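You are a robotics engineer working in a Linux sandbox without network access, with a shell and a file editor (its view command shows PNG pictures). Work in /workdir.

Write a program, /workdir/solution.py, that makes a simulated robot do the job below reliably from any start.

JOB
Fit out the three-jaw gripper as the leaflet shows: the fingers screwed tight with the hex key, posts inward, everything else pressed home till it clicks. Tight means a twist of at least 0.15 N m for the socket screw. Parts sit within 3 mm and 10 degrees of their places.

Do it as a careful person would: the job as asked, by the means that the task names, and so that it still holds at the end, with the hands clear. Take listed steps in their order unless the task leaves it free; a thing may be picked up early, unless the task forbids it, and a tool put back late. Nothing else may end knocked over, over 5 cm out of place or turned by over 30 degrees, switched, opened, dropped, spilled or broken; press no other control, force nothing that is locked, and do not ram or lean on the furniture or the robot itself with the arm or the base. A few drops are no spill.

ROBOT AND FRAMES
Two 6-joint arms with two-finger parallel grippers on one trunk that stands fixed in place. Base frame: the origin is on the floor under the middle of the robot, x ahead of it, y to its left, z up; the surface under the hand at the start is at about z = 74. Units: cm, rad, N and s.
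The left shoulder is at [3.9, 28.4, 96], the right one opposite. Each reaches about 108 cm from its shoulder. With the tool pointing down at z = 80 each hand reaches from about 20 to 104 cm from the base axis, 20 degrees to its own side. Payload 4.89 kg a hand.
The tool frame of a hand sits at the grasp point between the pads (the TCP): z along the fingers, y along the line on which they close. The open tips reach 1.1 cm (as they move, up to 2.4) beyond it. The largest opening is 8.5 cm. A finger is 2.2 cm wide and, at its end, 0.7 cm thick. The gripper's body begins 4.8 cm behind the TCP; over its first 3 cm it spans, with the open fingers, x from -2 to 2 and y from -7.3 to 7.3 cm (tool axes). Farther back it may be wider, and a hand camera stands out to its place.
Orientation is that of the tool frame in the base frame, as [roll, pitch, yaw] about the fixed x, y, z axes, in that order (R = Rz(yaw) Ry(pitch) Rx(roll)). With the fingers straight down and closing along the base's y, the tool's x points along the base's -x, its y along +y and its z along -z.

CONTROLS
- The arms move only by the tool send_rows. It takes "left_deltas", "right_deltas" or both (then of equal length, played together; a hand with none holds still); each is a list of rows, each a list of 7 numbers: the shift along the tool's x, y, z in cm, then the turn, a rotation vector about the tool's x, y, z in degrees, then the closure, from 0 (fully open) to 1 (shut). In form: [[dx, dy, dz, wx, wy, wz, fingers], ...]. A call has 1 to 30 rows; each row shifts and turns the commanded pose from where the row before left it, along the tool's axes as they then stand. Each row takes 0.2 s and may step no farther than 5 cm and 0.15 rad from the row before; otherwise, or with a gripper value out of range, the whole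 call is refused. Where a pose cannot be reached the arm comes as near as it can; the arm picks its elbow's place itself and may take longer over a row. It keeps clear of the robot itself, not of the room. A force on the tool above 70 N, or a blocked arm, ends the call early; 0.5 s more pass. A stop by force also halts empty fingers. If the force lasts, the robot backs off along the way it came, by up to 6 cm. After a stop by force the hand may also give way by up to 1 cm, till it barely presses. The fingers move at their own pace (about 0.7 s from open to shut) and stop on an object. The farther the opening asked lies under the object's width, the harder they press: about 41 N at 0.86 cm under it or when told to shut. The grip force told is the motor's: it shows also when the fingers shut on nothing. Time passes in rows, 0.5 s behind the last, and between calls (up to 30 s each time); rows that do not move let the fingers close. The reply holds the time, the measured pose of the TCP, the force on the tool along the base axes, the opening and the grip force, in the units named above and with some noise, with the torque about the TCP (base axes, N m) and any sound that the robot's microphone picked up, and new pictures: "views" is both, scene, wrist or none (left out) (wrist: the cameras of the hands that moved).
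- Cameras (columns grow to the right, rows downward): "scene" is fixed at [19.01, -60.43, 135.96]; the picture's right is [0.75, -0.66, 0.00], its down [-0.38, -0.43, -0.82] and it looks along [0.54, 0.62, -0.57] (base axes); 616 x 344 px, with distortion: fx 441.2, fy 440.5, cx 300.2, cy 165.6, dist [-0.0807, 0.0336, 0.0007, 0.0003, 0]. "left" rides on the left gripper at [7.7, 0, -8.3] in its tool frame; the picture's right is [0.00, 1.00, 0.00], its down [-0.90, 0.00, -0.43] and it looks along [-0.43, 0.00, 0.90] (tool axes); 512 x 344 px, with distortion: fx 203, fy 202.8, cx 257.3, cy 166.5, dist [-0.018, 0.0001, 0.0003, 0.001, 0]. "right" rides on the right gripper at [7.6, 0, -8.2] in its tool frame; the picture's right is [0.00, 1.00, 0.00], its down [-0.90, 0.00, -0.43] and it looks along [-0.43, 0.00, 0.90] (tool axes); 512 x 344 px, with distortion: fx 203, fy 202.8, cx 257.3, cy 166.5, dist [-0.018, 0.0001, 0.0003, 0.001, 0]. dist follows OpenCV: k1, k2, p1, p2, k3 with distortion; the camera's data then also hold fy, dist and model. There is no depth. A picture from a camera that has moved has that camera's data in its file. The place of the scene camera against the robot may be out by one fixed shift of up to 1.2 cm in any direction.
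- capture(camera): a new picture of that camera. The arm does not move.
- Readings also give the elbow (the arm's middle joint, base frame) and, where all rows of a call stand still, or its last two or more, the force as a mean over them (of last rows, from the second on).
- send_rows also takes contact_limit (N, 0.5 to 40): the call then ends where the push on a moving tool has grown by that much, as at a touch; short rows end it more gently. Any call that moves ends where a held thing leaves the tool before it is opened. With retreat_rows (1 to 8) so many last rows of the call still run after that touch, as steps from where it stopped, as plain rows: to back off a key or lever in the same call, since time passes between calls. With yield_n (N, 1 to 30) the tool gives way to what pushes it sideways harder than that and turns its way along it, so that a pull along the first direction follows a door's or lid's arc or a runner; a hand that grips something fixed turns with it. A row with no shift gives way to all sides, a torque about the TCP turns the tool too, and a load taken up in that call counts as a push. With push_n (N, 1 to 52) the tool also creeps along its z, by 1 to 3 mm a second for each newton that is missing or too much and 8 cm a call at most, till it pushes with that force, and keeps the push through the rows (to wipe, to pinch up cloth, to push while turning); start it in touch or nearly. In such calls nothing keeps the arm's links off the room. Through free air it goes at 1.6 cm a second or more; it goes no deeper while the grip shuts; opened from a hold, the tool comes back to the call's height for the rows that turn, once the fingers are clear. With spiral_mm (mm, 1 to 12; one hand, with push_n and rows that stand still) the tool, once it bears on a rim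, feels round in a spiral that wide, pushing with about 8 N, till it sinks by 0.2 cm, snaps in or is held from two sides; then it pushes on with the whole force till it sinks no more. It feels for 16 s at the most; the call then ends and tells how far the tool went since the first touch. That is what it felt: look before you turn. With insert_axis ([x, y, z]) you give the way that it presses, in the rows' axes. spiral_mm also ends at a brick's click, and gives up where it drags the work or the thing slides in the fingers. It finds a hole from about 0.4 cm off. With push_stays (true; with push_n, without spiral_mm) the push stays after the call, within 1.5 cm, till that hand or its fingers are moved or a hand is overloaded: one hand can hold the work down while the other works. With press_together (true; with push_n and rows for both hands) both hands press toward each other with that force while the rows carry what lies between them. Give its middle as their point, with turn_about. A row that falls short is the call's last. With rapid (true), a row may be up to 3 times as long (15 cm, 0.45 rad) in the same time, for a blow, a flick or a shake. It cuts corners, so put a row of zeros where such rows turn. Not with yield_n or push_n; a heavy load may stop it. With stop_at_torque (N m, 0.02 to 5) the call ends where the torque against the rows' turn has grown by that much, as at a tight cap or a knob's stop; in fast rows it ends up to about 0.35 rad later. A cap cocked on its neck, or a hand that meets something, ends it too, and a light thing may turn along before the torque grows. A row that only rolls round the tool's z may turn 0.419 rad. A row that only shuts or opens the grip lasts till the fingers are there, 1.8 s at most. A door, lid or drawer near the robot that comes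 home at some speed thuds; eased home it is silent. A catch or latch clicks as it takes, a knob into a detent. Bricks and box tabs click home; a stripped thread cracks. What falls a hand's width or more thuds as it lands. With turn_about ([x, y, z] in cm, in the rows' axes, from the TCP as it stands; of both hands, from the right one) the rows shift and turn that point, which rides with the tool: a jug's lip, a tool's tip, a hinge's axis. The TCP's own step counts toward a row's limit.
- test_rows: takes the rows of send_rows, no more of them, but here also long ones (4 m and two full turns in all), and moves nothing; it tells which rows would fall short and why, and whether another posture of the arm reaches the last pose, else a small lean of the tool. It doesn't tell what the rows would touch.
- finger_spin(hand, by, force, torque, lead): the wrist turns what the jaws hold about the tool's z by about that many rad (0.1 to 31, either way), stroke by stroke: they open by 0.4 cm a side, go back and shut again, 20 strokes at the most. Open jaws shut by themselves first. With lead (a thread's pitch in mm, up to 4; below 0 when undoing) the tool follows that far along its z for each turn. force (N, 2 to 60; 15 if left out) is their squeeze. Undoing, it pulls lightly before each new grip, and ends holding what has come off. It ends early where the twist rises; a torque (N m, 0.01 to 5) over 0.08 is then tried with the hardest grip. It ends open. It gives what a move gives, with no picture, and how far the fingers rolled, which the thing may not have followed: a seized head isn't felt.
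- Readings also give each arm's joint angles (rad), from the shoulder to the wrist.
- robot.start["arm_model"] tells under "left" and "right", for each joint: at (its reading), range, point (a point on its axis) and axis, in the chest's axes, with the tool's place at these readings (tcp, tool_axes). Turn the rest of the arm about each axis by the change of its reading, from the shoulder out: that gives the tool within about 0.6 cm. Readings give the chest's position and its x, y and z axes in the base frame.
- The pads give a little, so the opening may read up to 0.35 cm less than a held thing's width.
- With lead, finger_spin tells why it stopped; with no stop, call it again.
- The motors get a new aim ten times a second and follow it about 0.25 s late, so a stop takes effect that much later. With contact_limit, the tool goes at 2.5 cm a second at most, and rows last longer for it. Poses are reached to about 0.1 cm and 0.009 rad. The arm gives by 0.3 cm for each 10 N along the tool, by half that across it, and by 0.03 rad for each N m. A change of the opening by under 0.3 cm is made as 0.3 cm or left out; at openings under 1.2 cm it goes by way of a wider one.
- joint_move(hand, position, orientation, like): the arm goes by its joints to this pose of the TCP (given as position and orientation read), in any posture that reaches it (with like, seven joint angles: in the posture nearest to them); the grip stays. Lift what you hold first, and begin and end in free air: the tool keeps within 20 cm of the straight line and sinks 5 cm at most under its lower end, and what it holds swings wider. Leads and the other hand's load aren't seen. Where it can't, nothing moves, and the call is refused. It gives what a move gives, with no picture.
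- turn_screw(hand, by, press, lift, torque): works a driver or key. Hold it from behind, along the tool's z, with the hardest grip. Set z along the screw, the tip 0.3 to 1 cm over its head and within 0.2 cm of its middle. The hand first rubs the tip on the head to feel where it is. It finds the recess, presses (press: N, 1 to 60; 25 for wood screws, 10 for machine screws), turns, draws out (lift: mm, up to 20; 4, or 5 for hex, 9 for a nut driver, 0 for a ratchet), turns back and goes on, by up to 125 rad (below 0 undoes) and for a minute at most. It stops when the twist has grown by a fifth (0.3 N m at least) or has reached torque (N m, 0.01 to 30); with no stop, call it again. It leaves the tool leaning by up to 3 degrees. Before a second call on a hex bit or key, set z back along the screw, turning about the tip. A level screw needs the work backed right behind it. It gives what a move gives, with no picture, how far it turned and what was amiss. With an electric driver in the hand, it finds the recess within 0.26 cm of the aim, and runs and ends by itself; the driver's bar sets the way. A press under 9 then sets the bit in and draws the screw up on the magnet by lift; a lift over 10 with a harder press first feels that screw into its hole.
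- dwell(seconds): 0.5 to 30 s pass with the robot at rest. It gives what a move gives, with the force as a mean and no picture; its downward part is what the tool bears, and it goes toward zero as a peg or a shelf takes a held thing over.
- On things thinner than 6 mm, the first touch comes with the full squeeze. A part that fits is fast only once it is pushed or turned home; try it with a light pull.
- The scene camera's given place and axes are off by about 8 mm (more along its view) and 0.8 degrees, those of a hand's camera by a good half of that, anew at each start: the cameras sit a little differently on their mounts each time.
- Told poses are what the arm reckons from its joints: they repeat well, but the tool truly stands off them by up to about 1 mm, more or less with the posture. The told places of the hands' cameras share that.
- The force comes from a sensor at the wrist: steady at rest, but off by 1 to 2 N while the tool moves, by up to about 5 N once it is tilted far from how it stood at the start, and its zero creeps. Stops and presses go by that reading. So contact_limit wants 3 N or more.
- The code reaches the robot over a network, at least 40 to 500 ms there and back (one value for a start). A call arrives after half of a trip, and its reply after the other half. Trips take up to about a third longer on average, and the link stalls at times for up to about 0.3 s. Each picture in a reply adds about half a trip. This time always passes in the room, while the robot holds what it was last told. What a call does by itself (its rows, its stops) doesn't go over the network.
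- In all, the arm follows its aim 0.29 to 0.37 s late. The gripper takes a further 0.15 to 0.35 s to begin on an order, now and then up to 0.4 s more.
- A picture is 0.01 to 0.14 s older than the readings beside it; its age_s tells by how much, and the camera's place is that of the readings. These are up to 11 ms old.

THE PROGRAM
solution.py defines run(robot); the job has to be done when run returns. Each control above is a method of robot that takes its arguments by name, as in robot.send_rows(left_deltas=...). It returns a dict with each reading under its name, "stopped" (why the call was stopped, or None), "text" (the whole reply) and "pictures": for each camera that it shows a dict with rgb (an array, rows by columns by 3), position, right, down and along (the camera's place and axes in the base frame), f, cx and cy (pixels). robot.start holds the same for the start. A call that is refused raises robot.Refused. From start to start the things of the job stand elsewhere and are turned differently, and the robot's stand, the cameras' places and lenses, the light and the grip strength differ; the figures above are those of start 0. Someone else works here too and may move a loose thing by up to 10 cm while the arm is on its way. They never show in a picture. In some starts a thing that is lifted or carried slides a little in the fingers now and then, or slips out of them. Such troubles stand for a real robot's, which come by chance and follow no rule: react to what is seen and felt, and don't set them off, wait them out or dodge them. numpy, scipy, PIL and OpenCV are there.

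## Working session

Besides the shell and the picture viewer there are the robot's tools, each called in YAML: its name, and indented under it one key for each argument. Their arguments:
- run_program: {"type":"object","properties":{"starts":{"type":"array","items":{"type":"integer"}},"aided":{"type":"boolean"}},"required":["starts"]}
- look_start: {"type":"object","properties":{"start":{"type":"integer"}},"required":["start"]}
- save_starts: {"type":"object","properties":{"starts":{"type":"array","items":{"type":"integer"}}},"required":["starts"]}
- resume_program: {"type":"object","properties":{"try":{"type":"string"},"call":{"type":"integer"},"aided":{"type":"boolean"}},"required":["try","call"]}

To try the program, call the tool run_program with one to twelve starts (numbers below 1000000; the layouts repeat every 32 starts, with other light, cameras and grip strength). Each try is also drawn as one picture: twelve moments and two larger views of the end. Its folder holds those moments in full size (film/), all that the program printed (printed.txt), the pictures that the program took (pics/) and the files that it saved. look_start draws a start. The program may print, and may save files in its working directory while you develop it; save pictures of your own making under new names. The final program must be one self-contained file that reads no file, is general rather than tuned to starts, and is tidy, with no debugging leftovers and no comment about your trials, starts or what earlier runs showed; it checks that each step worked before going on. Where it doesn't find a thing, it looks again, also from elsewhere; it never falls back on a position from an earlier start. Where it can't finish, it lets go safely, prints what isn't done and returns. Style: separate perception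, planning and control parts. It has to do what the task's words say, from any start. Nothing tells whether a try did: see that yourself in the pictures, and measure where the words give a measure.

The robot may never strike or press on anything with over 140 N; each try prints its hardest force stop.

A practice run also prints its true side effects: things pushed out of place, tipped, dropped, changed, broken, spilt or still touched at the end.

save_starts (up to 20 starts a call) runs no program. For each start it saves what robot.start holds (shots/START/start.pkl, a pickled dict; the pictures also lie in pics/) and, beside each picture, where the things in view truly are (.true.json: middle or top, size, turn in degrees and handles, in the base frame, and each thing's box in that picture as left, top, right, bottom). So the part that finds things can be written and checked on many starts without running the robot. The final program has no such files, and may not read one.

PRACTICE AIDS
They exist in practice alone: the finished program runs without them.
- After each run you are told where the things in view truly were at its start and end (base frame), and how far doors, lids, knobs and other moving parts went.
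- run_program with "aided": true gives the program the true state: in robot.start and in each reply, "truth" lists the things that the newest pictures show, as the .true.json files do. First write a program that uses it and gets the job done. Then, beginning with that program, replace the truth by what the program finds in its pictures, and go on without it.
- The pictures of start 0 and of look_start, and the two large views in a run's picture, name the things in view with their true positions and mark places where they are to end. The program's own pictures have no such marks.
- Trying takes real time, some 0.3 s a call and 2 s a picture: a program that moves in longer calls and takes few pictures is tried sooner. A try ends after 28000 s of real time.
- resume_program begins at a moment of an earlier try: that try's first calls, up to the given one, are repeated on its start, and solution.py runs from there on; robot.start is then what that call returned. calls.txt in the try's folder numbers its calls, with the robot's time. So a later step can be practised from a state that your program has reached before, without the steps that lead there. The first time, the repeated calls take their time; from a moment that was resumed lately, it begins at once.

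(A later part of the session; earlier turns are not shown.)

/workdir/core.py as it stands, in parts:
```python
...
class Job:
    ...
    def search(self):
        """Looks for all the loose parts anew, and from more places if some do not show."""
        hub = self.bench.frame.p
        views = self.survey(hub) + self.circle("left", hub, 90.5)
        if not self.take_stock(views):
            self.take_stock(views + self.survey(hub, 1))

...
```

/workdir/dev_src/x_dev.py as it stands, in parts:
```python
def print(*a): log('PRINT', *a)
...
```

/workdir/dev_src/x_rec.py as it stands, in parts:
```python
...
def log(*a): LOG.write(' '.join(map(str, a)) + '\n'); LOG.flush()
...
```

```bash
cd /workdir && sed -n 300,520p src/e_job.py; cat dev_src/x_dev.py dev_src/x_rec.py dev_src/x_all.py
```

```text
        for _ in range(4):
            hand = self.fetch(kind, place)
            held, clicks = self.held[hand][1], self.hands.clicks
            home = self.insert(hand, place)
            proud = self.press_home(hand, kind, place, home.R)
            if proud < -0.45:
                raise Failed(f"the {kind.name} is not in its place")
            seated = abs(proud) < 0.3 if kind in (FINGER, SCREW) else self.hands.clicks > clicks
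            if kind is PIN and proud < 0.25:
                held = held @ Pose(R=turn(X, 180))
            if seated or not self.pull_out(hand, kind, held, home.shifted(max(proud, 0) * UP)):
                self.bench.mounted.append(Part(kind, self.bench.frame @ place))
                return
            self.lay_down(hand)
        raise Failed(f"the {kind.name} does not go home")

    # ---- Screwing

    def key_hand(self):
        """The hand that holds the key, if any; a key that lies about is picked up."""
        if self.bench.loose(LOOSE_KEY):
            self.gauge_key(self.fetch(LOOSE_KEY))
        return first(self.held)

    def take_key(self, place):
        """Gets the key into a hand that can turn this screw; tells which hand."""
        hand = self.key_hand()
        if hand and self.planner.turns_screw(hand, place):
            return hand
        self.put_key_back()
        grip = self.grasp(self.bench.key, lambda key: self.planner.key_grip(key, place))
        if grip is None:
            raise Failed("the key cannot be taken")
        self.gauge_key(grip.hand)
        return grip.hand

    def gauge_key(self, hand):
        """Finds where the held key's tip is: its reach by touching the table, the rest by sight."""
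        hands, held = self.hands, self.held[hand][1]
        tip = held @ KEY_TIP
        pose = self.planner.gauge_pose(hand, tip[2])
        view = hands.look({hand: self.low_way(hand, pose.shifted(3 * UP))})[0]
        self.check_hold(hand)
        if not hands.touch(hand, pose.shifted(-2 * UP), 4, 0.17):
            raise Failed("the key does not reach the table")
        tip[2] = hands.pose(hand).p[2] - TABLE + 0.05
        seen = find_key_tip(view, tip[2])
        tip = (tip if seen is None else seen) - self.push_key_in(hand, tip[2] - KEY_REACH) * UP
        self.held[hand] = LOOSE_KEY, held.shifted(tip - held @ KEY_TIP)
        hands.back_off(hand, 3)

    def push_key_in(self, hand, slid):
        """Presses a key that has slid out back into the fingers, with its tip on something; tells how far it went."""
        if slid < 0.25:
            return 0.0
        hands, give = self.hands, 0.6
        before = hands.pose(hand).p[2]
        hands.touch(hand, hands.aim[hand].ahead(slid + give), 35)
        went = before - hands.pose(hand).p[2]
        hands.back_off(hand, give)
        return went

    def draw_tight(self, hand, tip, zero):
        """Turns on in small steps until the screw holds the twist, then eases off; tells whether it did."""
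        hands = self.hands
        for _ in range(10):
            hands.roll(hand, 3, tip, pace=1.5)
            if hands.twist(hand) - zero > TIGHT:
                hands.roll(hand, -6, tip, pace=2)
                return True
        return False

    def tighten(self, place):
        """Drives a screw home in strokes, lifting the key and going back by whole flats, and draws it tight."""
        hands, hand = self.hands, self.take_key(place)
        tip = self.held[hand][1] @ KEY_TIP
        head = self.bench.fixtures[hand] @ place @ (UP * SCREW.half_length)
        farthest, end = free_yaw(hand, head) + vec(166, -142)
        yaw, heights = farthest, [-RECESS]

        def over(lift):
            return Pose(head + lift * UP, tool(yaw)) @ Pose(-tip)

        self.carry(hand, over(1.2))
        zero = hands.twist(hand)
        for stroke in range(24):
            hands.touch(hand, over(min(heights) - 0.7), 4, 0.17)
            if stroke and stroke % 3 == 0 and min(heights[-3:]) > min(heights[:-3]) - 0.12:
                hands.push(hand, 7, spiral_mm=3)
                head[:2] = (hands.pose(hand) @ tip)[:2]
            stopped = hands.roll(hand, yaw - end, tip, push_n=4, stop_at_torque=0.1)
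            self.check_hold(hand)
            height = (hands.pose(hand) @ tip - head)[2]
            if stopped and self.draw_tight(hand, tip, zero):
                hands.back_off(hand, 3)
                if min(height, *heights) > -SCREW_TRAVEL:
                    raise Failed("the screw binds before it is home")
                return
            heights.append(height - self.push_key_in(hand, height - min(heights)))
            hands.back_off(hand, 1.2)
            lean, yaw = lean_and_yaw(hand, hands.aim[hand])
            yaw = farthest - (farthest - yaw - 5) % 60
            hands.go({hand: [Pose(hands.aim[hand].p, turn(lean) @ tool(yaw)), over(heights[-1] + 1)]})
            self.check_hold(hand)
        raise Failed("the screw does not get tight")

    def stand_key(self, hand):
        """Stands the held key in its holder, which is looked for first."""
        hands, bench, held = self.hands, self.bench, self.held[hand][1]
        home = self.planner.holder_pose(hand, held)
        if home is None:
            raise Failed("the key's holder is out of reach")
        before = bench.key.pose.p.copy()
        self.find_holder([Look(hands.look({hand: self.low_way(hand, home @ Pose([-7, 0, -6.5]))})[0], bench)])
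        home = home.shifted(bench.key.pose.p - before)

        def is_in():
            return hands.pose(hand).p[2] - home.p[2] < 2.2

        self.carry(hand, home.shifted(5.5 * UP))
        hands.touch(hand, home.shifted(-0.2 * UP), 7, 0.25)
        if not is_in():
            hands.push(hand, 8, spiral_mm=6)
        self.check_hold(hand)
        if not is_in():
            raise Failed("the key did not go into its holder")
        hands.set_gap(hand, 3.5)
        del self.held[hand]
        bench.parts.append(bench.key)
        hands.back_off(hand, 8)
        self.sight(bench.key, hand, hands.aim[hand])

    def put_key_back(self):
        if hand := self.key_hand():
            self.stand_key(hand)
        if not self.bench.loose(KEY):
            raise Failed("the key is not to be seen")

    # ---- The whole

    def clear_round_fixture(self):
        """Moves the parts away that would be out of reach once the earlier ones are mounted."""
        bench = self.bench
        for part in [p for p in bench.parts if clearance(TOWER, bench.frame.local(p.pose.p)) < 5]:
            if not self.planner.stays_in_reach(part):
                self.relocate(part)

    def park(self):
        for hand in SIDE:
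            self.make_way(hand)

    def recover(self):
        """Draws the hands back and puts down what they hold."""
        hands = self.hands
        for hand in SIDE:
            if not is_near(hands.aim[hand], PARK[hand], 1, 5):
                hands.back_off(hand, 3)
        for hand, (kind, held) in list(self.held.items()):
            if not hands.holds(hand):
                del self.held[hand]
            elif kind is LOOSE_KEY and held.R[2, 2] < -0.9:
                self.gauge_key(hand)
                self.stand_key(hand)
            else:
                self.lay_down(hand)

    def attempt(self, step, *arguments, tries=12):
        """Does a step; after a failure it tidies up, looks everything over and tries again."""
        for _ in range(tries):
            try:
                if self.upset:
                    self.recover()
                    if self.planner:
                        self.bench.disturbed = True
                        self.search()
                    self.upset = False
                step(*arguments)
                return True
            except self.troubles as trouble:
                print(f"Trouble: {trouble}")
                self.upset = True
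        return False

    def let_go(self):
        """Leaves the work with empty hands; what cannot be put away is set down where it is."""
        hands = self.hands
        with suppress(*self.troubles):
            self.recover()
        with suppress(*self.troubles):
            for hand in list(self.held):
                hands.touch(hand, hands.aim[hand].at_height(TABLE), 4, 0.4)
                hands.set_gap(hand, min(hands.gap(hand) + 1.5, FULL_GAP))
                hands.back_off(hand, 8)
            self.park()

    def steps(self):
        """What there is to do, in the leaflet's order; each as its name, a method and its arguments."""
        def mounting(*kinds):
            return [(f"mount {kind.name} {i + 1}", self.mount, kind, place)
                    for kind in kinds for i, place in enumerate(PLACES[kind])]

        return [*mounting(BLUE, RED, PUSHER, PIN, FINGER, SCREW),
                *((f"tighten screw {i + 1}", self.tighten, place) for i, place in enumerate(PLACES[SCREW])),
                ("put the key back", self.put_key_back), *mounting(PAD), ("draw the hands back", self.park)]

    def work(self):
        """Does the job as far as it can; gives the names of the steps that are left."""
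        left = self.steps()
        if self.attempt(self.get_bearings, tries=3):
            self.attempt(self.clear_round_fixture, tries=3)
            while left and self.attempt(*left[0][1:]):
                left.pop(0)
        if left:
            self.let_go()
        return [name for name, *_ in left]


def run(robot):
    left = Job(robot).work()
    print("Not done: " + ", ".join(left) if left else "The gripper is fitted out.")
def print(*a): log('PRINT', *a)
class Dev(Job):
    def true(s, kind, p):
        c = [t for t in s.robot.truth or [] if kind_of(t) is (KEY if kind is LOOSE_KEY else kind)]
        return min(c, key=lambda t: norm(vec(*t['centre']) - p)) if c else None
    def tell(s, tag, kind, p):
        t = s.true(kind, p)
        log('TRUE', tag, kind.name, np.round(s.bench.frame.local(p), 1), *(('err', np.round(p - t['centre'], 2), 'yaw', t['yaw'], 'tilt', t['tilt']) if t else ('unseen',)))
    def sight(s, part, hand, pose):
        s.robot.tag = 'sight ' + part.kind.name
        same = super().sight(part, hand, pose); s.tell(f'sight same={same} q={part.quality:.2f} {part.posture} head={heading(part.axis):.0f}', part.kind, part.pose.p); return same
    def peek(s, hand, tag):
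        s.robot.tag = tag; s.hands.reply = dict(s.hands.reply); s.robot.capture(camera=hand)
    def hand_over(s, giver):
        h = super().hand_over(giver); kind, held = s.held[h]; s.peek(h, 'in hand ' + kind.name); P = s.hands.pose(h); t = s.true(kind, P.p)
        log('HELD', kind.name, t and (np.round(P.local(vec(*t['centre'])) - held.p, 2), t['tilt'])); return h
    def press_home(s, hand, kind, place, R):
        proud = super().press_home(hand, kind, place, R); s.peek(hand, 'mounted ' + kind.name); s.tell(f'pressed proud={proud:.2f}', kind, (s.bench.frame @ place).p); return proud
    def mount(s, kind, place):
        log('=====', kind.name); super().mount(kind, place)
    def take_stock(s, views):
        ok = super().take_stock(views); log('STOCK', ok, ' '.join(f"{p.kind.name[:3]}{p.quality * 100:.0f}{'' if p.usable else p.posture}" for p in s.bench.parts)); return ok
    def search(s):
        s.robot.tag = 'search'; super().search()
    def get_bearings(s):
        s.robot.tag = 'bearings'; super().get_bearings()
        log('FRAME', {h: f.p.round(2) for h, f in s.bench.fixtures.items()})
        pickle.dump({h: (f.p, f.R, s.hands.mount[h].p, s.hands.mount[h].R, 1) for h, f in s.bench.fixtures.items()}, open('cal.pkl', 'wb'))
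    def gauge_key(s, hand):
        s.robot.tag = 'gauge'; super().gauge_key(hand); log('TIP', (s.held[hand][1] @ KEY_TIP).round(2).tolist())
    def push_key_in(s, hand, slid):
        went = super().push_key_in(hand, slid)
        if went: log('PUSHED IN', round(slid, 2), round(went, 2))
        return went
    def tighten(s, place):
        log('===== tighten'); super().tighten(place); s.peek(first(s.held), 'tight'); s.tell('tight', SCREW, (s.bench.frame @ place).p)
    def stand_key(s, hand):
        log('===== key back'); s.robot.tag = 'holder'; super().stand_key(hand)
    def lay_down(s, hand):
        kind, held = s.held[hand]; log('LAY', kind.name, 'off', round(float(lean_to_lay(kind, held.R)[1]))); super().lay_down(hand)
    def close_on(s, grip):
        log('GRIP', grip.hand, grip.part.kind.name, grip.part.posture, 'ready', grip.ready, 'held', grip.held.p.round(2), 'w', round(grip.width, 2), round(grip.opening, 2)); super().close_on(grip)
    def recover(s):
        log('===== recover'); super().recover()
import pickle, time, traceback
LOG = open('log.txt', 'w')
def log(*a): LOG.write(' '.join(map(str, a)) + '\n'); LOG.flush()
class Recorder:
    def __init__(s, robot):
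        s.r = robot; s.start = robot.start; s.Refused = robot.Refused; s.n = 0; s.tag = ''; s.file = open('data.pkl', 'wb'); s.npic = 0
        s.keep(robot.start); s.truth = robot.start.get('truth')
    def keep(s, r):
        if r.get('pictures'):
            pickle.dump((s.tag, s.n, r), s.file); s.file.flush(); s.npic += 1
            s.truth = r.get('truth')
    def __getattr__(s, name):
        def call(**kw):
            r = getattr(s.r, name)(**kw); s.n += 1
            hs = [h for h in SIDE if h + '_deltas' in kw or kw.get('hand') == h]
            opt = {k: v for k, v in kw.items() if not k.endswith('_deltas') and v != 'none'}
            t = f"#{s.n} {name if name != 'send_rows' else ''} t={r.get('clock')} {opt}"
            for h in hs:
                if h + '_position' in r:
                    R = Rotation.from_euler('xyz', r[h + '_orientation']).as_matrix(); le, ya = lean_and_yaw(h, Pose(r[h + '_position'], R))
                    t += f" | {h[0]}[{len(kw.get(h + '_deltas', []))}] {r[h + '_position']} lean{np.round(le[:2], 1).tolist()} yaw{ya:.1f} F{r[h + '_wrist_force']} Tz{r[h + '_torque'][2]} g{r[h + '_finger_gap']}/{r[h + '_gripper_force']}"
            extra = [l[:230] for l in r.get('text', '').split('\n') if not l.startswith(('stops so far', 'clock', 'left', 'right', 'chest', 'picture')) and l.strip()]
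            if r.get('pictures'): t += f' PIC{s.npic}'
            log(t, ('\n      >> ' + ' / '.join(extra)) if extra else '')
            s.keep(r)
            return r
        return call
NAME = {'key': KEY, 'blue': BLUE, 'red': RED, 'pusher': PUSHER, 'pad': PAD, 'finger': FINGER, 'pin': PIN, 'screw': SCREW}
def kind_of(t):
    w = t['name'].split(); return NAME.get(w[-1]) or (NAME.get(w[0]) if w[-1] == 'coupling' else None)
def run(robot):
    robot = Recorder(robot); job = Dev(robot); t0 = time.time()
    try: left = job.work(); log('LEFT', left); __builtins__['print']('left', len(left)) if isinstance(__builtins__, dict) else None
    except Exception: log(traceback.format_exc())
    finally: log('real', time.time() - t0, 'cpu', time.process_time())
```

```bash
cd /workdir && cat tg.py && python3 tg.py 025 6 16 0 | cut -c1-220 | head -120
```

```text
import sys,re,glob
# tg.py run starts : compact tightening trace
for st in sys.argv[2:]:
    L=open(f'runs/{sys.argv[1]}_start{st}/log.txt').read().split('\n'); on=False; o=[]
    for i,l in enumerate(L):
        if l.startswith('====='):
            if 'tighten' in l: on=True; o.append('\n  T')
            elif 'recover' not in l: on=False
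        if not on: continue
        if l.startswith('TIP'): o.append(l.replace(' ',''))
        elif l.startswith('PUSHED'): o.append('PI('+l[10:]+')')
        elif l.startswith('TRUE tight'): o.append('TRUE'+l[l.index('err'):l.index('yaw')])
        elif l.startswith('PRINT'): o.append('!!'+l[15:45])
        elif l.startswith('#') and ('stop_at_torque' in l or 'spiral' in l):
            m=re.search(r'\| .\[\d+\] \[([^]]*)\]',l); p=[float(x) for x in m.group(1).split(',')]
            o.append(('S' if 'spiral' in l else '')+f'{p[2]-83:.2f}'+('*' if 'torque grew' in L[i+1] else ''))
    print(st,' '.join(o))
6 
  T TIP[-0.2,0.03,9.81] 10.35 10.23 10.12 10.01 9.90 9.80 9.71 9.66* TRUEerr [-0.06 -0.01  0.8 ]  
  T 10.31 10.20 10.11 10.00 9.90 9.76 9.68 9.66* TRUEerr [-0.12 -0.04  0.8 ]  
  T 10.35 10.22 10.11 10.00 9.91 9.81 9.70 9.66* TRUEerr [-0.1  -0.01  0.8 ] 
16 
  T PI(0.41 0.04) TIP[-0.04,-0.01,10.07] 10.65 10.54 10.55 S10.36 10.24 10.70 10.66 PI(0.42 0.04) 10.60 PI(0.36 0.02) 10.56 PI(0.32 0.01) 10.53 PI(0.29 0.01) S10.00 9.89 10.33 PI(0.44 0.01) 10.76 PI(0.87 0.13) 10.64 PI(0
  T 11.26 PI(0.64 0.06) 11.15 PI(0.53 0.07) 11.56 PI(0.94 0.22) S3.81 3.85* TRUEerr [-0.07 -0.03  0.2 ]  
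  T 9.28* 9.68* PI(0.4 0.79) 8.86* 8.80* 7.65* 6.35* 5.97* 6.12* 6.24* PI(0.27 0.7) 5.66* 5.66* 5.89* PI(0.35 0.81) 5.44* PI(0.36 0.38) 5.35* PI(0.29 0.26) 5.46* PI(0.4 0.29) S5.11 5.14* 5.12* 5.08* S5.11 5.27* 5.20* 5.0
0 
  T TIP[-0.04,-0.02,9.84] 10.36 10.26 10.14 10.04 9.95 10.53 10.44 10.41* TRUEerr [0.   0.03 0.8 ]  
  T 11.04 PI(0.65 0.01) 10.92 10.84 PI(0.45 0.02) S10.98 10.87 PI(0.48 0.02) 11.03 PI(0.64 0.25) 10.70 PI(0.31 0.01) S10.62 10.50 10.65 PI(0.26 0.23) 11.22* !!the screw binds before it is h PI(1.47 0.16) TIP[0.12,0.02,11
  T TIP[0.38,0.01,9.8] 9.66* TRUEerr [ 0.04 -0.    0.8 ]  
  T 10.40 10.22 10.10 10.36 PI(0.26 0.01) 10.23 10.14 S10.09 9.99 9.96* TRUEerr [-0.04  0.03  0.8 ] 
```

```bash
cd /workdir && python3 tg.py 025 7 11 21 28 29 30 | sed 's/PI([^)]*)//g' | cut -c1-200; grep -h "pressed proud.*screw" runs/025_*/log.txt | awk '{print $3}' | sed 's/proud=//' | tr '\n' ' '; echo; grep -n "===== tighten" runs/025_start6/log.txt; awk '/===== tighten/{c++} c==2' runs/025_start6/log.txt | cut -c1-210 | tail -32
```

```text
7 
  T TIP[-0.06,0.02,9.86] 10.48 10.28 10.16 10.06 9.96 9.86 9.74 9.71* TRUEerr [-0.01 -0.04  0.8 ]  
  T 10.58 10.27 10.16 10.47  10.64  10.30 S10.21 10.09 10.04* TRUEerr [-0.06 -0.06  0.8 ]  
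  T 10.74  10.58 10.47 S10.42 10.29 10.83  11.02  S10.69 10.69  10.67  10.48  S10.36 10.46 10.15* TRUEerr [-0.05 -0.03  0.8 ] 
11 
  T TIP[-0.1,0.05,9.85] 10.37 10.26 10.89  10.95  10.64  10.63  S10.42 10.32 10.25* !!the screw binds before it is h  TIP[-0.06,-0.02,10.28] 
  T TIP[0.34,0.02,9.81] 9.74* TRUEerr [-0.02  0.03  0.8 ]  
  T 10.31 10.19 10.09 10.00 9.90 9.80 9.70 9.85* TRUEerr [-0.07  0.    0.8 ]  
  T 10.31 10.21 10.11 9.99 9.89 9.79 9.69 10.11* TRUEerr [-0.06  0.04  0.8 ] 
21 
  T TIP[-0.16,-0.01,9.81] 10.30 10.96  10.44 S10.43 10.32 10.47 10.10 10.06 10.33  10.43  S10.52 10.52* TRUEerr [-0.01  0.05  0.8 ]  
  T 11.63  11.18  10.81  S10.77 10.65  10.54 10.43 S10.40 10.30 10.73  10.21* !!the screw binds before it is h  TIP[-0.22,-0.02,10.32] 
  T TIP[-0.12,0.03,9.79] 9.62* TRUEerr [0.03 0.03 0.8 ]  
  T 10.29 10.47 10.40 S10.35 10.26 10.17 11.03  S10.42 10.31 10.78  10.74  S10.60 10.30* !!the screw binds before it is h  TIP[-0.22,-0.07,10.31] 
  T TIP[-0.16,0.01,9.86] 9.82* TRUEerr [-0.06  0.06  0.8 ] 
28 
  T TIP[-0.12,0.07,9.84] 10.39 10.31 10.17 10.07 9.95 9.87 9.76 9.90* TRUEerr [-0.03  0.09  0.8 ]  
  T 10.45 10.28 10.17 10.32 10.20 9.96 9.83 9.76 9.96* TRUEerr [0.   0.04 0.8 ]  
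  T 10.52 10.27 10.34 S10.16 10.07 10.39  10.41  10.26 10.18 10.24 S10.09 9.86* TRUEerr [-0.06  0.07  0.8 ] 
29 
  T TIP[-0.06,0.0,9.82] 10.36 10.24 10.12 10.03 9.93 9.84 9.70 9.69* TRUEerr [0.01 0.04 0.8 ]  
  T 10.34 10.23 10.15 10.02 9.92 9.82 9.73 9.67* TRUEerr [-0.06 -0.    0.8 ]  
  T 10.34 10.23 10.15 10.03 10.50  10.57  10.30  10.22* TRUEerr [-0.03  0.03  0.8 ] 
30 
  T TIP[-0.12,-0.07,9.87] 10.48 10.36 10.36 S10.44 10.34 10.24 10.13 10.04 9.97* TRUEerr [0.04 0.02 0.8 ]  
  T 10.68  10.54 10.44 S10.75 10.64 10.99  11.05  S10.73 10.64 11.71  10.79* !!the screw binds before it is h  TIP[-0.08,-0.09,10.3] 
  T TIP[0.18,-0.09,9.78] 9.84* TRUEerr [-0.02 -0.02  0.8 ]  
  T 10.50 10.73  10.68  S10.34 10.25 10.25 10.52  S10.29 10.20 10.59  10.49* !!the screw binds before it is h  TIP[0.16,-0.07,10.31] 
  T !!a move was stopped (stopped in 
  T TIP[-0.08,-0.01,9.36] 9.41* TRUEerr [0.   0.02 0.8 ] 
-0.03 -0.02 -0.03 -0.01 -0.02 -0.02 -0.01 0.00 -0.08 -0.07 -0.02 -0.08 0.04 0.03 -0.12 0.02 -0.05 -0.05 -0.04 -0.04 -0.06 -0.12 -0.12 -0.07 -0.06 -0.02 -0.06 -0.01 -0.02 -0.06 -0.02 
518:===== tighten
581:===== tighten
631:===== tighten
      >> stopped in row 9 (right hand): the force on the tool changed by as much as was asked; the commanded pose now lies on the row's line, as far along as the tool got
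#429  t=1252.5 {'turn_about': [-0.19999999999999868, 0.03274590225482688, 9.810000000000006], 'push_n': 4, 'stop_at_torque': 0.1} | r[26] [49.49, 7.48, 93.0] lean[-0.1, 0.1] yaw-105.3 F[-0.1, -1.6, 3.3] Tz0.0 g
#430  t=1253.8 {} | r[1] [49.4, 7.54, 94.02] lean[-0.0, 0.1] yaw-105.1 F[-0.1, -0.6, -1.2] Tz-0.03 g2.0/35.8 
#431  t=1257.9 {} | r[15] [49.54, 7.39, 94.0] lean[0.0, 0.0] yaw199.9 F[-0.7, -0.4, -1.3] Tz-0.01 g2.0/36.1 
#432  t=1260.7 {'contact_limit': 4} | r[10] [49.61, 7.36, 92.99] lean[-0.1, -0.0] yaw199.8 F[0.2, -0.3, 0.2] Tz0.0 g2.0/35.6 
      >> stopped in row 9 (right hand): the force on the tool changed by as much as was asked; the commanded pose now lies on the row's line, as far along as the tool got
#433  t=1267.0 {'turn_about': [-0.19999999999999868, 0.03274590225482688, 9.810000000000006], 'push_n': 4, 'stop_at_torque': 0.1} | r[26] [49.43, 7.45, 92.9] lean[0.0, -0.3] yaw-105.1 F[1.2, -0.3, 2.7] Tz-0.01 
#434  t=1268.3 {} | r[1] [49.34, 7.42, 93.93] lean[0.2, 0.0] yaw-104.9 F[-0.2, -0.7, -1.5] Tz-0.01 g2.0/35.8 
#435  t=1272.4 {} | r[15] [49.5, 7.37, 93.91] lean[0.2, 0.2] yaw199.9 F[-0.4, -0.4, -0.8] Tz-0.01 g2.0/35.9 
#436  t=1275.3 {'contact_limit': 4} | r[11] [49.59, 7.36, 92.88] lean[0.1, -0.0] yaw199.9 F[0.1, -0.5, -0.1] Tz-0.01 g2.0/35.7 
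      >> stopped in row 10 (right hand): the force on the tool changed by as much as was asked; the commanded pose now lies on the row's line, as far along as the tool got
#437  t=1281.6 {'turn_about': [-0.19999999999999868, 0.03274590225482688, 9.810000000000006], 'push_n': 4, 'stop_at_torque': 0.1} | r[26] [49.53, 7.48, 92.76] lean[-0.2, 0.3] yaw-105.5 F[1.1, 0.1, 2.7] Tz-0.01 
#438  t=1282.8 {} | r[1] [49.36, 7.46, 93.89] lean[-0.2, 0.3] yaw-105.5 F[-0.6, -0.4, -0.8] Tz-0.02 g2.0/35.9 
#439  t=1286.9 {} | r[15] [49.58, 7.31, 93.69] lean[0.3, -0.0] yaw199.6 F[-0.3, -0.3, -0.7] Tz-0.02 g2.0/36.0 
#440  t=1289.6 {'contact_limit': 4} | r[10] [49.62, 7.3, 92.79] lean[0.3, -0.0] yaw200.0 F[-0.2, -0.4, 0.7] Tz-0.01 g2.0/35.4 
      >> stopped in row 8 (right hand): the force on the tool changed by as much as was asked; the commanded pose now lies on the row's line, as far along as the tool got
#441  t=1295.9 {'turn_about': [-0.19999999999999868, 0.03274590225482688, 9.810000000000006], 'push_n': 4, 'stop_at_torque': 0.1} | r[26] [49.5, 7.48, 92.68] lean[-0.1, 0.2] yaw-105.1 F[-0.7, 0.2, 2.9] Tz-0.01 
#442  t=1297.2 {} | r[1] [49.52, 7.46, 93.69] lean[0.1, 0.2] yaw-104.8 F[-0.6, -0.2, -0.8] Tz-0.01 g2.0/35.9 
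#443  t=1301.2 {} | r[15] [49.53, 7.31, 93.73] lean[0.5, -0.1] yaw200.0 F[0.2, -0.3, -0.5] Tz-0.01 g2.0/36.0 
#444  t=1304.2 {'contact_limit': 4} | r[11] [49.62, 7.32, 92.68] lean[0.2, 0.1] yaw200.4 F[0.3, -0.3, 0.0] Tz-0.01 g2.0/35.6 
      >> stopped in row 9 (right hand): the force on the tool changed by as much as was asked; the commanded pose now lies on the row's line, as far along as the tool got
#445  t=1306.5 {'turn_about': [-0.19999999999999868, 0.03274590225482688, 9.810000000000006], 'push_n': 4, 'stop_at_torque': 0.1} | r[26] [49.58, 7.17, 92.66] lean[-0.2, 0.0] yaw141.7 F[-0.4, -0.6, 0.6] Tz-0.01
      >> stopped in row 7 (right hand): the torque grew by the amount asked; the commanded pose is now the measured one
#446  t=1308.0 {'turn_about': [-0.19999999999999868, 0.03274590225482688, 9.810000000000006]} | r[2] [49.57, 7.16, 92.66] lean[-0.2, 0.0] yaw138.9 F[-0.2, -0.6, 0.5] Tz-0.03 g2.0/36.3 
#447  t=1309.5 {'turn_about': [-0.19999999999999868, 0.03274590225482688, 9.810000000000006]} | r[2] [49.58, 7.16, 92.66] lean[-0.2, 0.1] yaw136.1 F[0.0, -1.2, -0.1] Tz-0.02 g2.0/35.7 
#448  t=1311.0 {'turn_about': [-0.19999999999999868, 0.03274590225482688, 9.810000000000006]} | r[2] [49.57, 7.15, 92.66] lean[-0.2, 0.1] yaw132.9 F[-0.3, -0.7, 0.2] Tz0.0 g2.0/35.8 
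#449  t=1312.6 {'turn_about': [-0.19999999999999868, 0.03274590225482688, 9.810000000000006]} | r[2] [49.56, 7.13, 92.66] lean[-0.1, -0.0] yaw130.4 F[-0.4, -1.9, 0.1] Tz0.26 g2.0/35.3 
#450  t=1314.3 {'turn_about': [-0.19999999999999868, 0.03274590225482688, 9.810000000000006]} | r[3] [49.57, 7.14, 92.66] lean[-0.1, -0.0] yaw135.8 F[-0.1, -0.9, -0.4] Tz0.0 g2.0/35.6 
#451  t=1315.8 {} | r[2] [49.57, 7.12, 95.62] lean[-0.1, -0.0] yaw135.8 F[-0.6, -0.4, -1.0] Tz-0.03 g2.0/36.5 
#452 capture t=None {'camera': 'right'} PIC56 
      >> taken
TRUE tight screw [-3.   5.3  8.7] err [-0.12 -0.04  0.8 ] yaw -131.0 tilt 0
```

```bash
cd /workdir && cat > sp.py <<'EOF'
import re,glob
for f in sorted(glob.glob('runs/025_*/log.txt')):
    L=open(f).read().split('\n'); on=False
    calls=[(i,l) for i,l in enumerate(L) if l.startswith('#') and '| ' in l]
    pos=lambda l:[float(x) for x in re.search(r'\| .\[\d+\] \[([^]]*)\]',l).group(1).split(',')]
    for k,(i,l) in enumerate(calls):
        if "'push_n': 7, 'spiral_mm': 3" in l:
            a,b,c=pos(calls[k-1][1]),pos(l),pos(calls[k+1][1])
            print(f[9:16], 'd',[round(y-x,2) for x,y in zip(a,b)],'then',round(c[2]-b[2],2), L[i+1][9:130])
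EOF
python3 sp.py
```

```text
start0/ d [0.06, -0.16, -0.06] then -0.11 the right tool went since the first touch: [0.07, -0.15, -0.06]
start0/ d [0.01, -0.14, -0.42] then -0.12 the right tool went since the first touch: [0.04, -0.15, -0.07]
start0/ d [0.04, -0.15, -0.06] then -0.1 the right tool went since the first touch: [0.08, -0.18, -0.05]
start11 d [0.14, 0.09, -0.12] then -0.1 the right tool went since the first touch: [0.17, 0.08, -0.1]
start16 d [-0.02, -0.19, -0.57] then -0.12 the right tool went since the first touch: [0.0, -0.19, -0.57]
start16 d [0.28, 0.32, -0.52] then -0.11 the right tool went since the first touch: [0.3, 0.34, -0.53] / stopped in row 4 (right hand): it sank and bears again, o
start16 d [-0.48, -0.46, -6.2] then 0.04 the right tool went since the first touch: [-0.48, -0.48, -6.2] / stopped in row 4 (right hand): it sank and bears again,
start16 d [-0.33, -0.02, -1.12] then 0.03 the right tool went since the first touch: [-0.29, 0.03, -0.97] / stopped in row 4 (right hand): it sank and bears again,
start16 d [-0.56, 0.79, -0.39] then 0.16 the right tool went since the first touch: [-0.58, 0.81, -0.14]
start16 d [-0.39, 0.17, 0.04] then 0.01 the right tool went since the first touch: [-0.38, 0.13, 0.05]
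start21 d [0.1, -0.18, -0.02] then -0.11 the right tool went since the first touch: [0.1, -0.17, -0.03]
start21 d [-0.46, 0.21, -0.54] then 0.0 the right tool went since the first touch: [-0.47, 0.23, -0.53]
start21 d [0.1, 0.14, -0.03] then -0.12 the right tool went since the first touch: [0.11, 0.13, -0.04]
start21 d [0.13, 0.09, -0.01] then -0.1 the right tool went since the first touch: [0.13, 0.1, -0.02]
start21 d [0.16, 0.1, -0.07] then -0.09 the right tool went since the first touch: [0.17, 0.1, -0.03]
start21 d [0.28, -0.29, -0.55] then -0.11 the right tool went since the first touch: [0.29, -0.28, -0.53] / stopped in row 4 (right hand): it sank and bears again,
start21 d [-0.26, 0.1, -0.14] then -0.3 the right tool went since the first touch: [-0.23, 0.09, -0.14]
start28 d [0.13, -0.11, -0.43] then -0.09 the right tool went since the first touch: [0.11, -0.15, -0.02]
start28 d [-0.07, 0.09, -0.13] then -0.23 the right tool went since the first touch: [-0.06, 0.1, -0.14]
start30 d [-0.09, -0.01, -0.56] then -0.1 the right tool went since the first touch: [-0.08, -0.01, -0.56]
start30 d [-0.27, 0.06, -0.55] then -0.11 the right tool went since the first touch: [-0.3, 0.05, -0.56]
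start30 d [0.23, -0.1, -0.56] then -0.09 the right tool went since the first touch: [0.21, -0.11, -0.57]
start30 d [0.28, 0.0, -0.58] then -0.09 the right tool went since the first touch: [0.26, -0.01, -0.56]
start30 d [0.11, -0.26, -0.58] then -0.09 the right tool went since the first touch: [0.12, -0.23, -0.55]
start7/ d [0.07, -0.14, -0.4] then -0.12 the right tool went since the first touch: [0.08, -0.12, -0.09]
start7/ d [0.17, 0.05, -0.06] then -0.13 the right tool went since the first touch: [0.14, 0.07, -0.08]
start7/ d [0.48, -0.19, -0.21] then 0.0 the right tool went since the first touch: [0.44, -0.2, -0.22]
start7/ d [0.18, 0.08, -0.12] then 0.1 the right tool went since the first touch: [0.16, 0.11, -0.1]
```

```bash
cd /workdir && cat > sp.py <<'EOF'
import re,glob,sys
for f in sorted(glob.glob(f'runs/{sys.argv[1]}_*/log.txt')):
    L=open(f).read().split('\n'); on=False
    calls=[(i,l) for i,l in enumerate(L) if l.startswith('#') and '| ' in l]
    pos=lambda l:[float(x) for x in re.search(r'\| .\[\d+\] \[([^]]*)\]',l).group(1).split(',')]
    o=[]; last=None
    for k,(i,l) in enumerate(calls):
        if "stop_at_torque" in l:
            a,b=pos(calls[k-1][1]),pos(l)
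            o.append(f"{'S' if 'spiral' in calls[k-1][1] else ''}{'' if last is None else round(100*(a[2]-last))}/{round(100*(b[2]-a[2]))}"+('*\n   ' if 'torque grew' in L[i+1] else ''))
            last=b[2] if 'torque grew' not in L[i+1] else None
    if o and '16' not in f: print(f[9:16],' '.join(o))
EOF
python3 sp.py 025
```

```text
start0/ /-47 1/-11 -3/-9 2/-12 1/-10 69/-11 -1/-8 -1/-2*
    /-11 2/-14 1/-9 S14/-11 47/-31 -24/-9 S-8/-12 48/-33 90/-33*
    /1*
    /-36 -9/-9 -2/-10 37/-11 0/-13 0/-9 S-5/-10 -1/-2*
   
start11 /-44 -2/-9 73/-10 40/-34 -21/-10 47/-48 S-21/-10 0/-7*
    /-3*
    /-37 -1/-11 5/-15 0/-9 1/-11 -2/-8 1/-11 37/-22*
    /-46 0/-10 1/-11 0/-12 0/-10 1/-11 1/-11 44/-2*
   
start21 /-56 86/-20 -4/-48 S-1/-11 48/-33 -24/-13 51/-55 47/-20 10/0 S9/0*
    /-11 -34/-11 10/-47 S-4/-12 31/-42 -2/-9 S-3/-10 49/-6 -52/0*
    /-37*
    /-47 32/-14 1/-8 S-5/-9 -1/-8 96/-10 S-61/-11 49/-2 -2/-2 S-14/-30*
    /-36*
   
start28 /-12 0/-8 -1/-13 1/-11 2/-14 1/-9 1/-12 46/-32*
    /-37 -5/-12 0/-11 50/-35 28/-40 -11/-13 1/-14 34/-41 33/-13*
    /-32 -13/-12 40/-33 S-18/-9 48/-16 10/-8 3/-18 6/-14 13/-7 S-15/-23*
   
start29 /-48 -1/-11 0/-12 2/-11 0/-10 1/-10 -1/-13 0/-1*
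    /-48 -1/-10 31/-39 0/-13 1/-11 -1/-9 2/-11 -1/-5*
    /-46 0/-11 32/-40 -2/-10 55/-8 42/-35 27/-54 46/-54*
   
start30 /-34 18/-30 36/-36 S8/-10 0/-10 1/-12 2/-11 1/-8*
    /-43 -4/-10 1/-11 S31/-11 83/-48 37/-31 S-32/-9 116/-9 -64/-28*
    /-16*
    /-38 54/-31 26/-31 S-34/-9 47/-47 70/-43 S-23/-9 50/-11 -1/-9*
    /-17*
   
start6/ /-44 -2/-10 1/-12 -1/-10 0/-11 1/-11 0/-9 -1/-4*
    /-9 0/-11 3/-12 -3/-8 -1/-9 -2/-12 3/-11 0/-2*
    /-43 -3/-10 0/-11 1/-12 37/-46 38/-48 1/-12 2/-6*
   
start7/ /-37 -11/-9 0/-12 1/-11 0/-10 0/-10 -1/-11 0/-3*
    /-37 -20/-11 1/-12 42/-11 46/-29 -25/-9 S-9/-12 0/-5*
    /-41 40/-56 0/-11 S-5/-13 102/-48 36/-17 S-33/0 3/-5 -2/-17 S-12/10 -13/-18*
   
```

```bash
cd /workdir && ls -t | head -30; cat dev.py; cat t_det.py
```

```text
sp.py
tg.py
runs
solution.py
core.py
t_plan.py
t_show.py
src
t_det.py
t_dbg.py
v
t_amb.py
core_v1.py
src_v1
t1.py
log.txt
dev_src
dev.py
t_drop.py
lg.py
summ.py
t_hold.py
t_tip.py
lint.py
mkstate.py
t_keyreach.py
t_pin.py
t_pin3.py
t_pin2.py
o2.txt
from core import *
import pickle,glob,os,time,sys
def records(d):
    f=open(d+'/data.pkl','rb'); o=[]
    while True:
        try: o.append(pickle.load(f))
        except EOFError: return o
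def load(d,mount=None):
    mount=mount or {h:Pose(CAMERA_MOUNT.p,CAMERA_MOUNT.R) for h in SIDE}; V=[]
    for i,(tag,n,r) in enumerate(records(d)):
        for h in SIDE:
            if h in r['pictures'] and h+'_position' in r:
                P=Pose(r[h+'_position'],Rotation.from_euler('xyz',r[h+'_orientation']).as_matrix())
                v=View(r['pictures'][h],h,P,mount[h],float(np.clip(r[h+'_finger_gap'],0,8.5))); v.tag=tag; v.i=i; v.n=n; v.truth=r.get('truth'); v.told=r['pictures'][h]['position']
                o=OTHER[h]; v.other=Pose(r[o+'_position'],Rotation.from_euler('xyz',r[o+'_orientation']).as_matrix()); v.ogap=r[o+'_finger_gap']; V.append(v)
    return V,mount
def calibrated(d,again=False):
    V,mount=load(d); c=d+'/cal.pkl'
    if again or not os.path.exists(c):
        fx,sc=find_fixture([v for v in V if v.i==0]); F={}; OK={}
        for h in SIDE:
            F[h],OK[h]=calibrate([v for v in V if v.hand==h and (v.tag=='calib' or v.tag=='survey' and v.i in (3,4))],fx)
        pickle.dump(({h:(F[h].p,F[h].R,mount[h].p,mount[h].R,OK[h]) for h in SIDE}),open(c,'wb'))
    C=pickle.load(open(c,'rb'))
    for h in SIDE: mount[h].p,mount[h].R=C[h][2:4]
    return V,{h:Pose(*C[h][:2]) for h in SIDE},mount,{h:C[h][4] for h in SIDE}
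def truths(V):
    T=[]
    for v in V:
        for t in v.truth or []:
            if not any(u['name']==t['name'] and norm(vec(*u['centre'])-t['centre'])<0.5 for u in T): T.append(t)
    return T
DIRS=sorted(glob.glob('runs/01[56]_*'),key=lambda d:int(d.split('start')[1]))
def tile(ims,cols,out):
    H=max(i.shape[0] for i in ims);W=max(i.shape[1] for i in ims)
    ims=[cv2.copyMakeBorder(i,0,H-i.shape[0],0,W-i.shape[1],0) for i in ims]
    while len(ims)%cols: ims.append(np.zeros_like(ims[0]))
    cv2.imwrite(out,np.vstack([np.hstack(ims[i:i+cols]) for i in range(0,len(ims),cols)])[...,::-1])
def patch(v,P,r=30,s=3,text='',lines=(),img=None,gain=1):
    u=v.project(vec(*P)); im=np.clip((v.rgb if img is None else img)*gain,0,255).astype('u1')
    M=np.array([[-s,0,s*(u[0]+r)],[0,-s,s*(u[1]+r)]]); o=cv2.warpAffine(im,M,(int(2*r*s),int(2*r*s)),flags=cv2.INTER_CUBIC)
    for sol,col in lines:
        for so in sol:
            q=v.project(so.corners())@M[:,:2].T+M[:,2]
            cv2.polylines(o,[cv2.convexHull(np.round(q*16).astype('i4'))],True,col,1,cv2.LINE_AA,4)
    cv2.putText(o,text,(2,11),0,0.4,(0,255,255),1); return o
def loaded(d):
    V,mount=load(d); C=pickle.load(open(d+'/cal.pkl','rb'))
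    for h in SIDE: mount[h].p,mount[h].R=C[h][2:4]
    F={h:Pose(*C[h][:2]) for h in SIDE}
    return V,Bench(F,[v for v in V if 1<=v.i<=4])
NAME={'key':KEY,'blue':BLUE,'red':RED,'pusher':PUSHER,'pad':PAD,'finger':FINGER,'pin':PIN,'screw':SCREW}
def kind_of(t):
    w=t['name'].split(); return NAME.get(w[-1]) or (NAME.get(w[0]) if w[-1]=='coupling' else None)
from dev import *
from multiprocessing import Pool
WANT={KEY:1,BLUE:1,RED:1,PUSHER:1,PAD:3,FINGER:3,PIN:3,SCREW:3}
def tk(k): return KEY if k is LOOSE_KEY else k
def err(p,T):
    c=[t for t in T if kind_of(t) is tk(p.kind)]
    if not c: return vec(9,9,9),0,{'tilt':-1}
    t=min(c,key=lambda t:norm(vec(*t['centre'])-p.pose.p))
    e=p.pose.p-t['centre']; d=tilt_of(p.axis)-t['tilt']
    if p.kind is PIN: d=min(abs(d),abs(180-tilt_of(p.axis)-t['tilt']))
    return e,d,t
def groups(V):
    """survey sets: (views, first?)"""
    out=[]; b=[v for v in V if v.tag=='bearings']
    if b: out.append((b,True))
    cur=[]
    for v in V:
        if v.tag=='search': cur.append(v)
        elif cur: out.append((cur,False)); cur=[]
    if cur: out.append((cur,False))
    return out
def one(a):
    d,mode=a; out=[]
    V,B=loaded(d)
    for views,first in groups(V):
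        if first!=(mode[0]=='f'): continue
        B.disturbed=mode!='first'; T=truths(views); B.mounted=[]
        for k,pls in PLACES.items():
            for pl in pls:
                if any(kind_of(t) is k and norm(B.frame@pl.p-t['centre'])<1 for t in T): B.mounted.append(Part(k,B.frame@pl))
        want={k:n-sum(p.kind is k for p in B.mounted) for k,n in WANT.items()}; want[LOOSE_KEY]=int(B.disturbed)
        t1=time.time(); P=find_parts([Look(v,B) for v in views],B,want)
        out.append(f"{d[5:]} #{views[0].n} {time.time()-t1:.0f}s {len(P)}/{sum(want.values())-B.disturbed} "+' '.join(f'{p.kind.name[:3]}{p.quality*100:.0f}{"" if p.usable else "*"}' for p in P))
        for p in P:
            e,dt,t=err(p,T)
            if p.kind is FINGER and p.usable and abs(wrap(heading(p.pose.R[:,0])-t.get('yaw',0)))>12: out.append(f'      YAW {heading(p.pose.R[:,0]):.0f} true {t.get("yaw")}')
            if norm(e)>0.3 or abs(dt)>12: out.append(f"      {p.kind.name} {p.posture} {B.frame.local(p.pose.p).round(1)} q{p.quality:.2f} {e.round(2)} tilt {tilt_of(p.axis):.0f} true {t['tilt']}")
        for t in T:
            k=kind_of(t); c=vec(*t['centre'])
            if k and c[2]>73 and not any(tk(p.kind) is k and norm(p.pose.p-c)<1.2 for p in P+B.mounted): out.append(f"      MISSED {t['name']} {B.frame.local(c).round(1)} tilt {t['tilt']}")
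        if mode=='later': break
    return '\n'.join(out)
if __name__=='__main__':
    ds=[d for a in sys.argv[2:] for d in sorted(glob.glob('runs/'+a))]
    cv2.setNumThreads(1)
    with Pool(os.cpu_count()) as p:
        for o in p.imap(one,[(d,sys.argv[1]) for d in ds]):
            if o: print(o)
```

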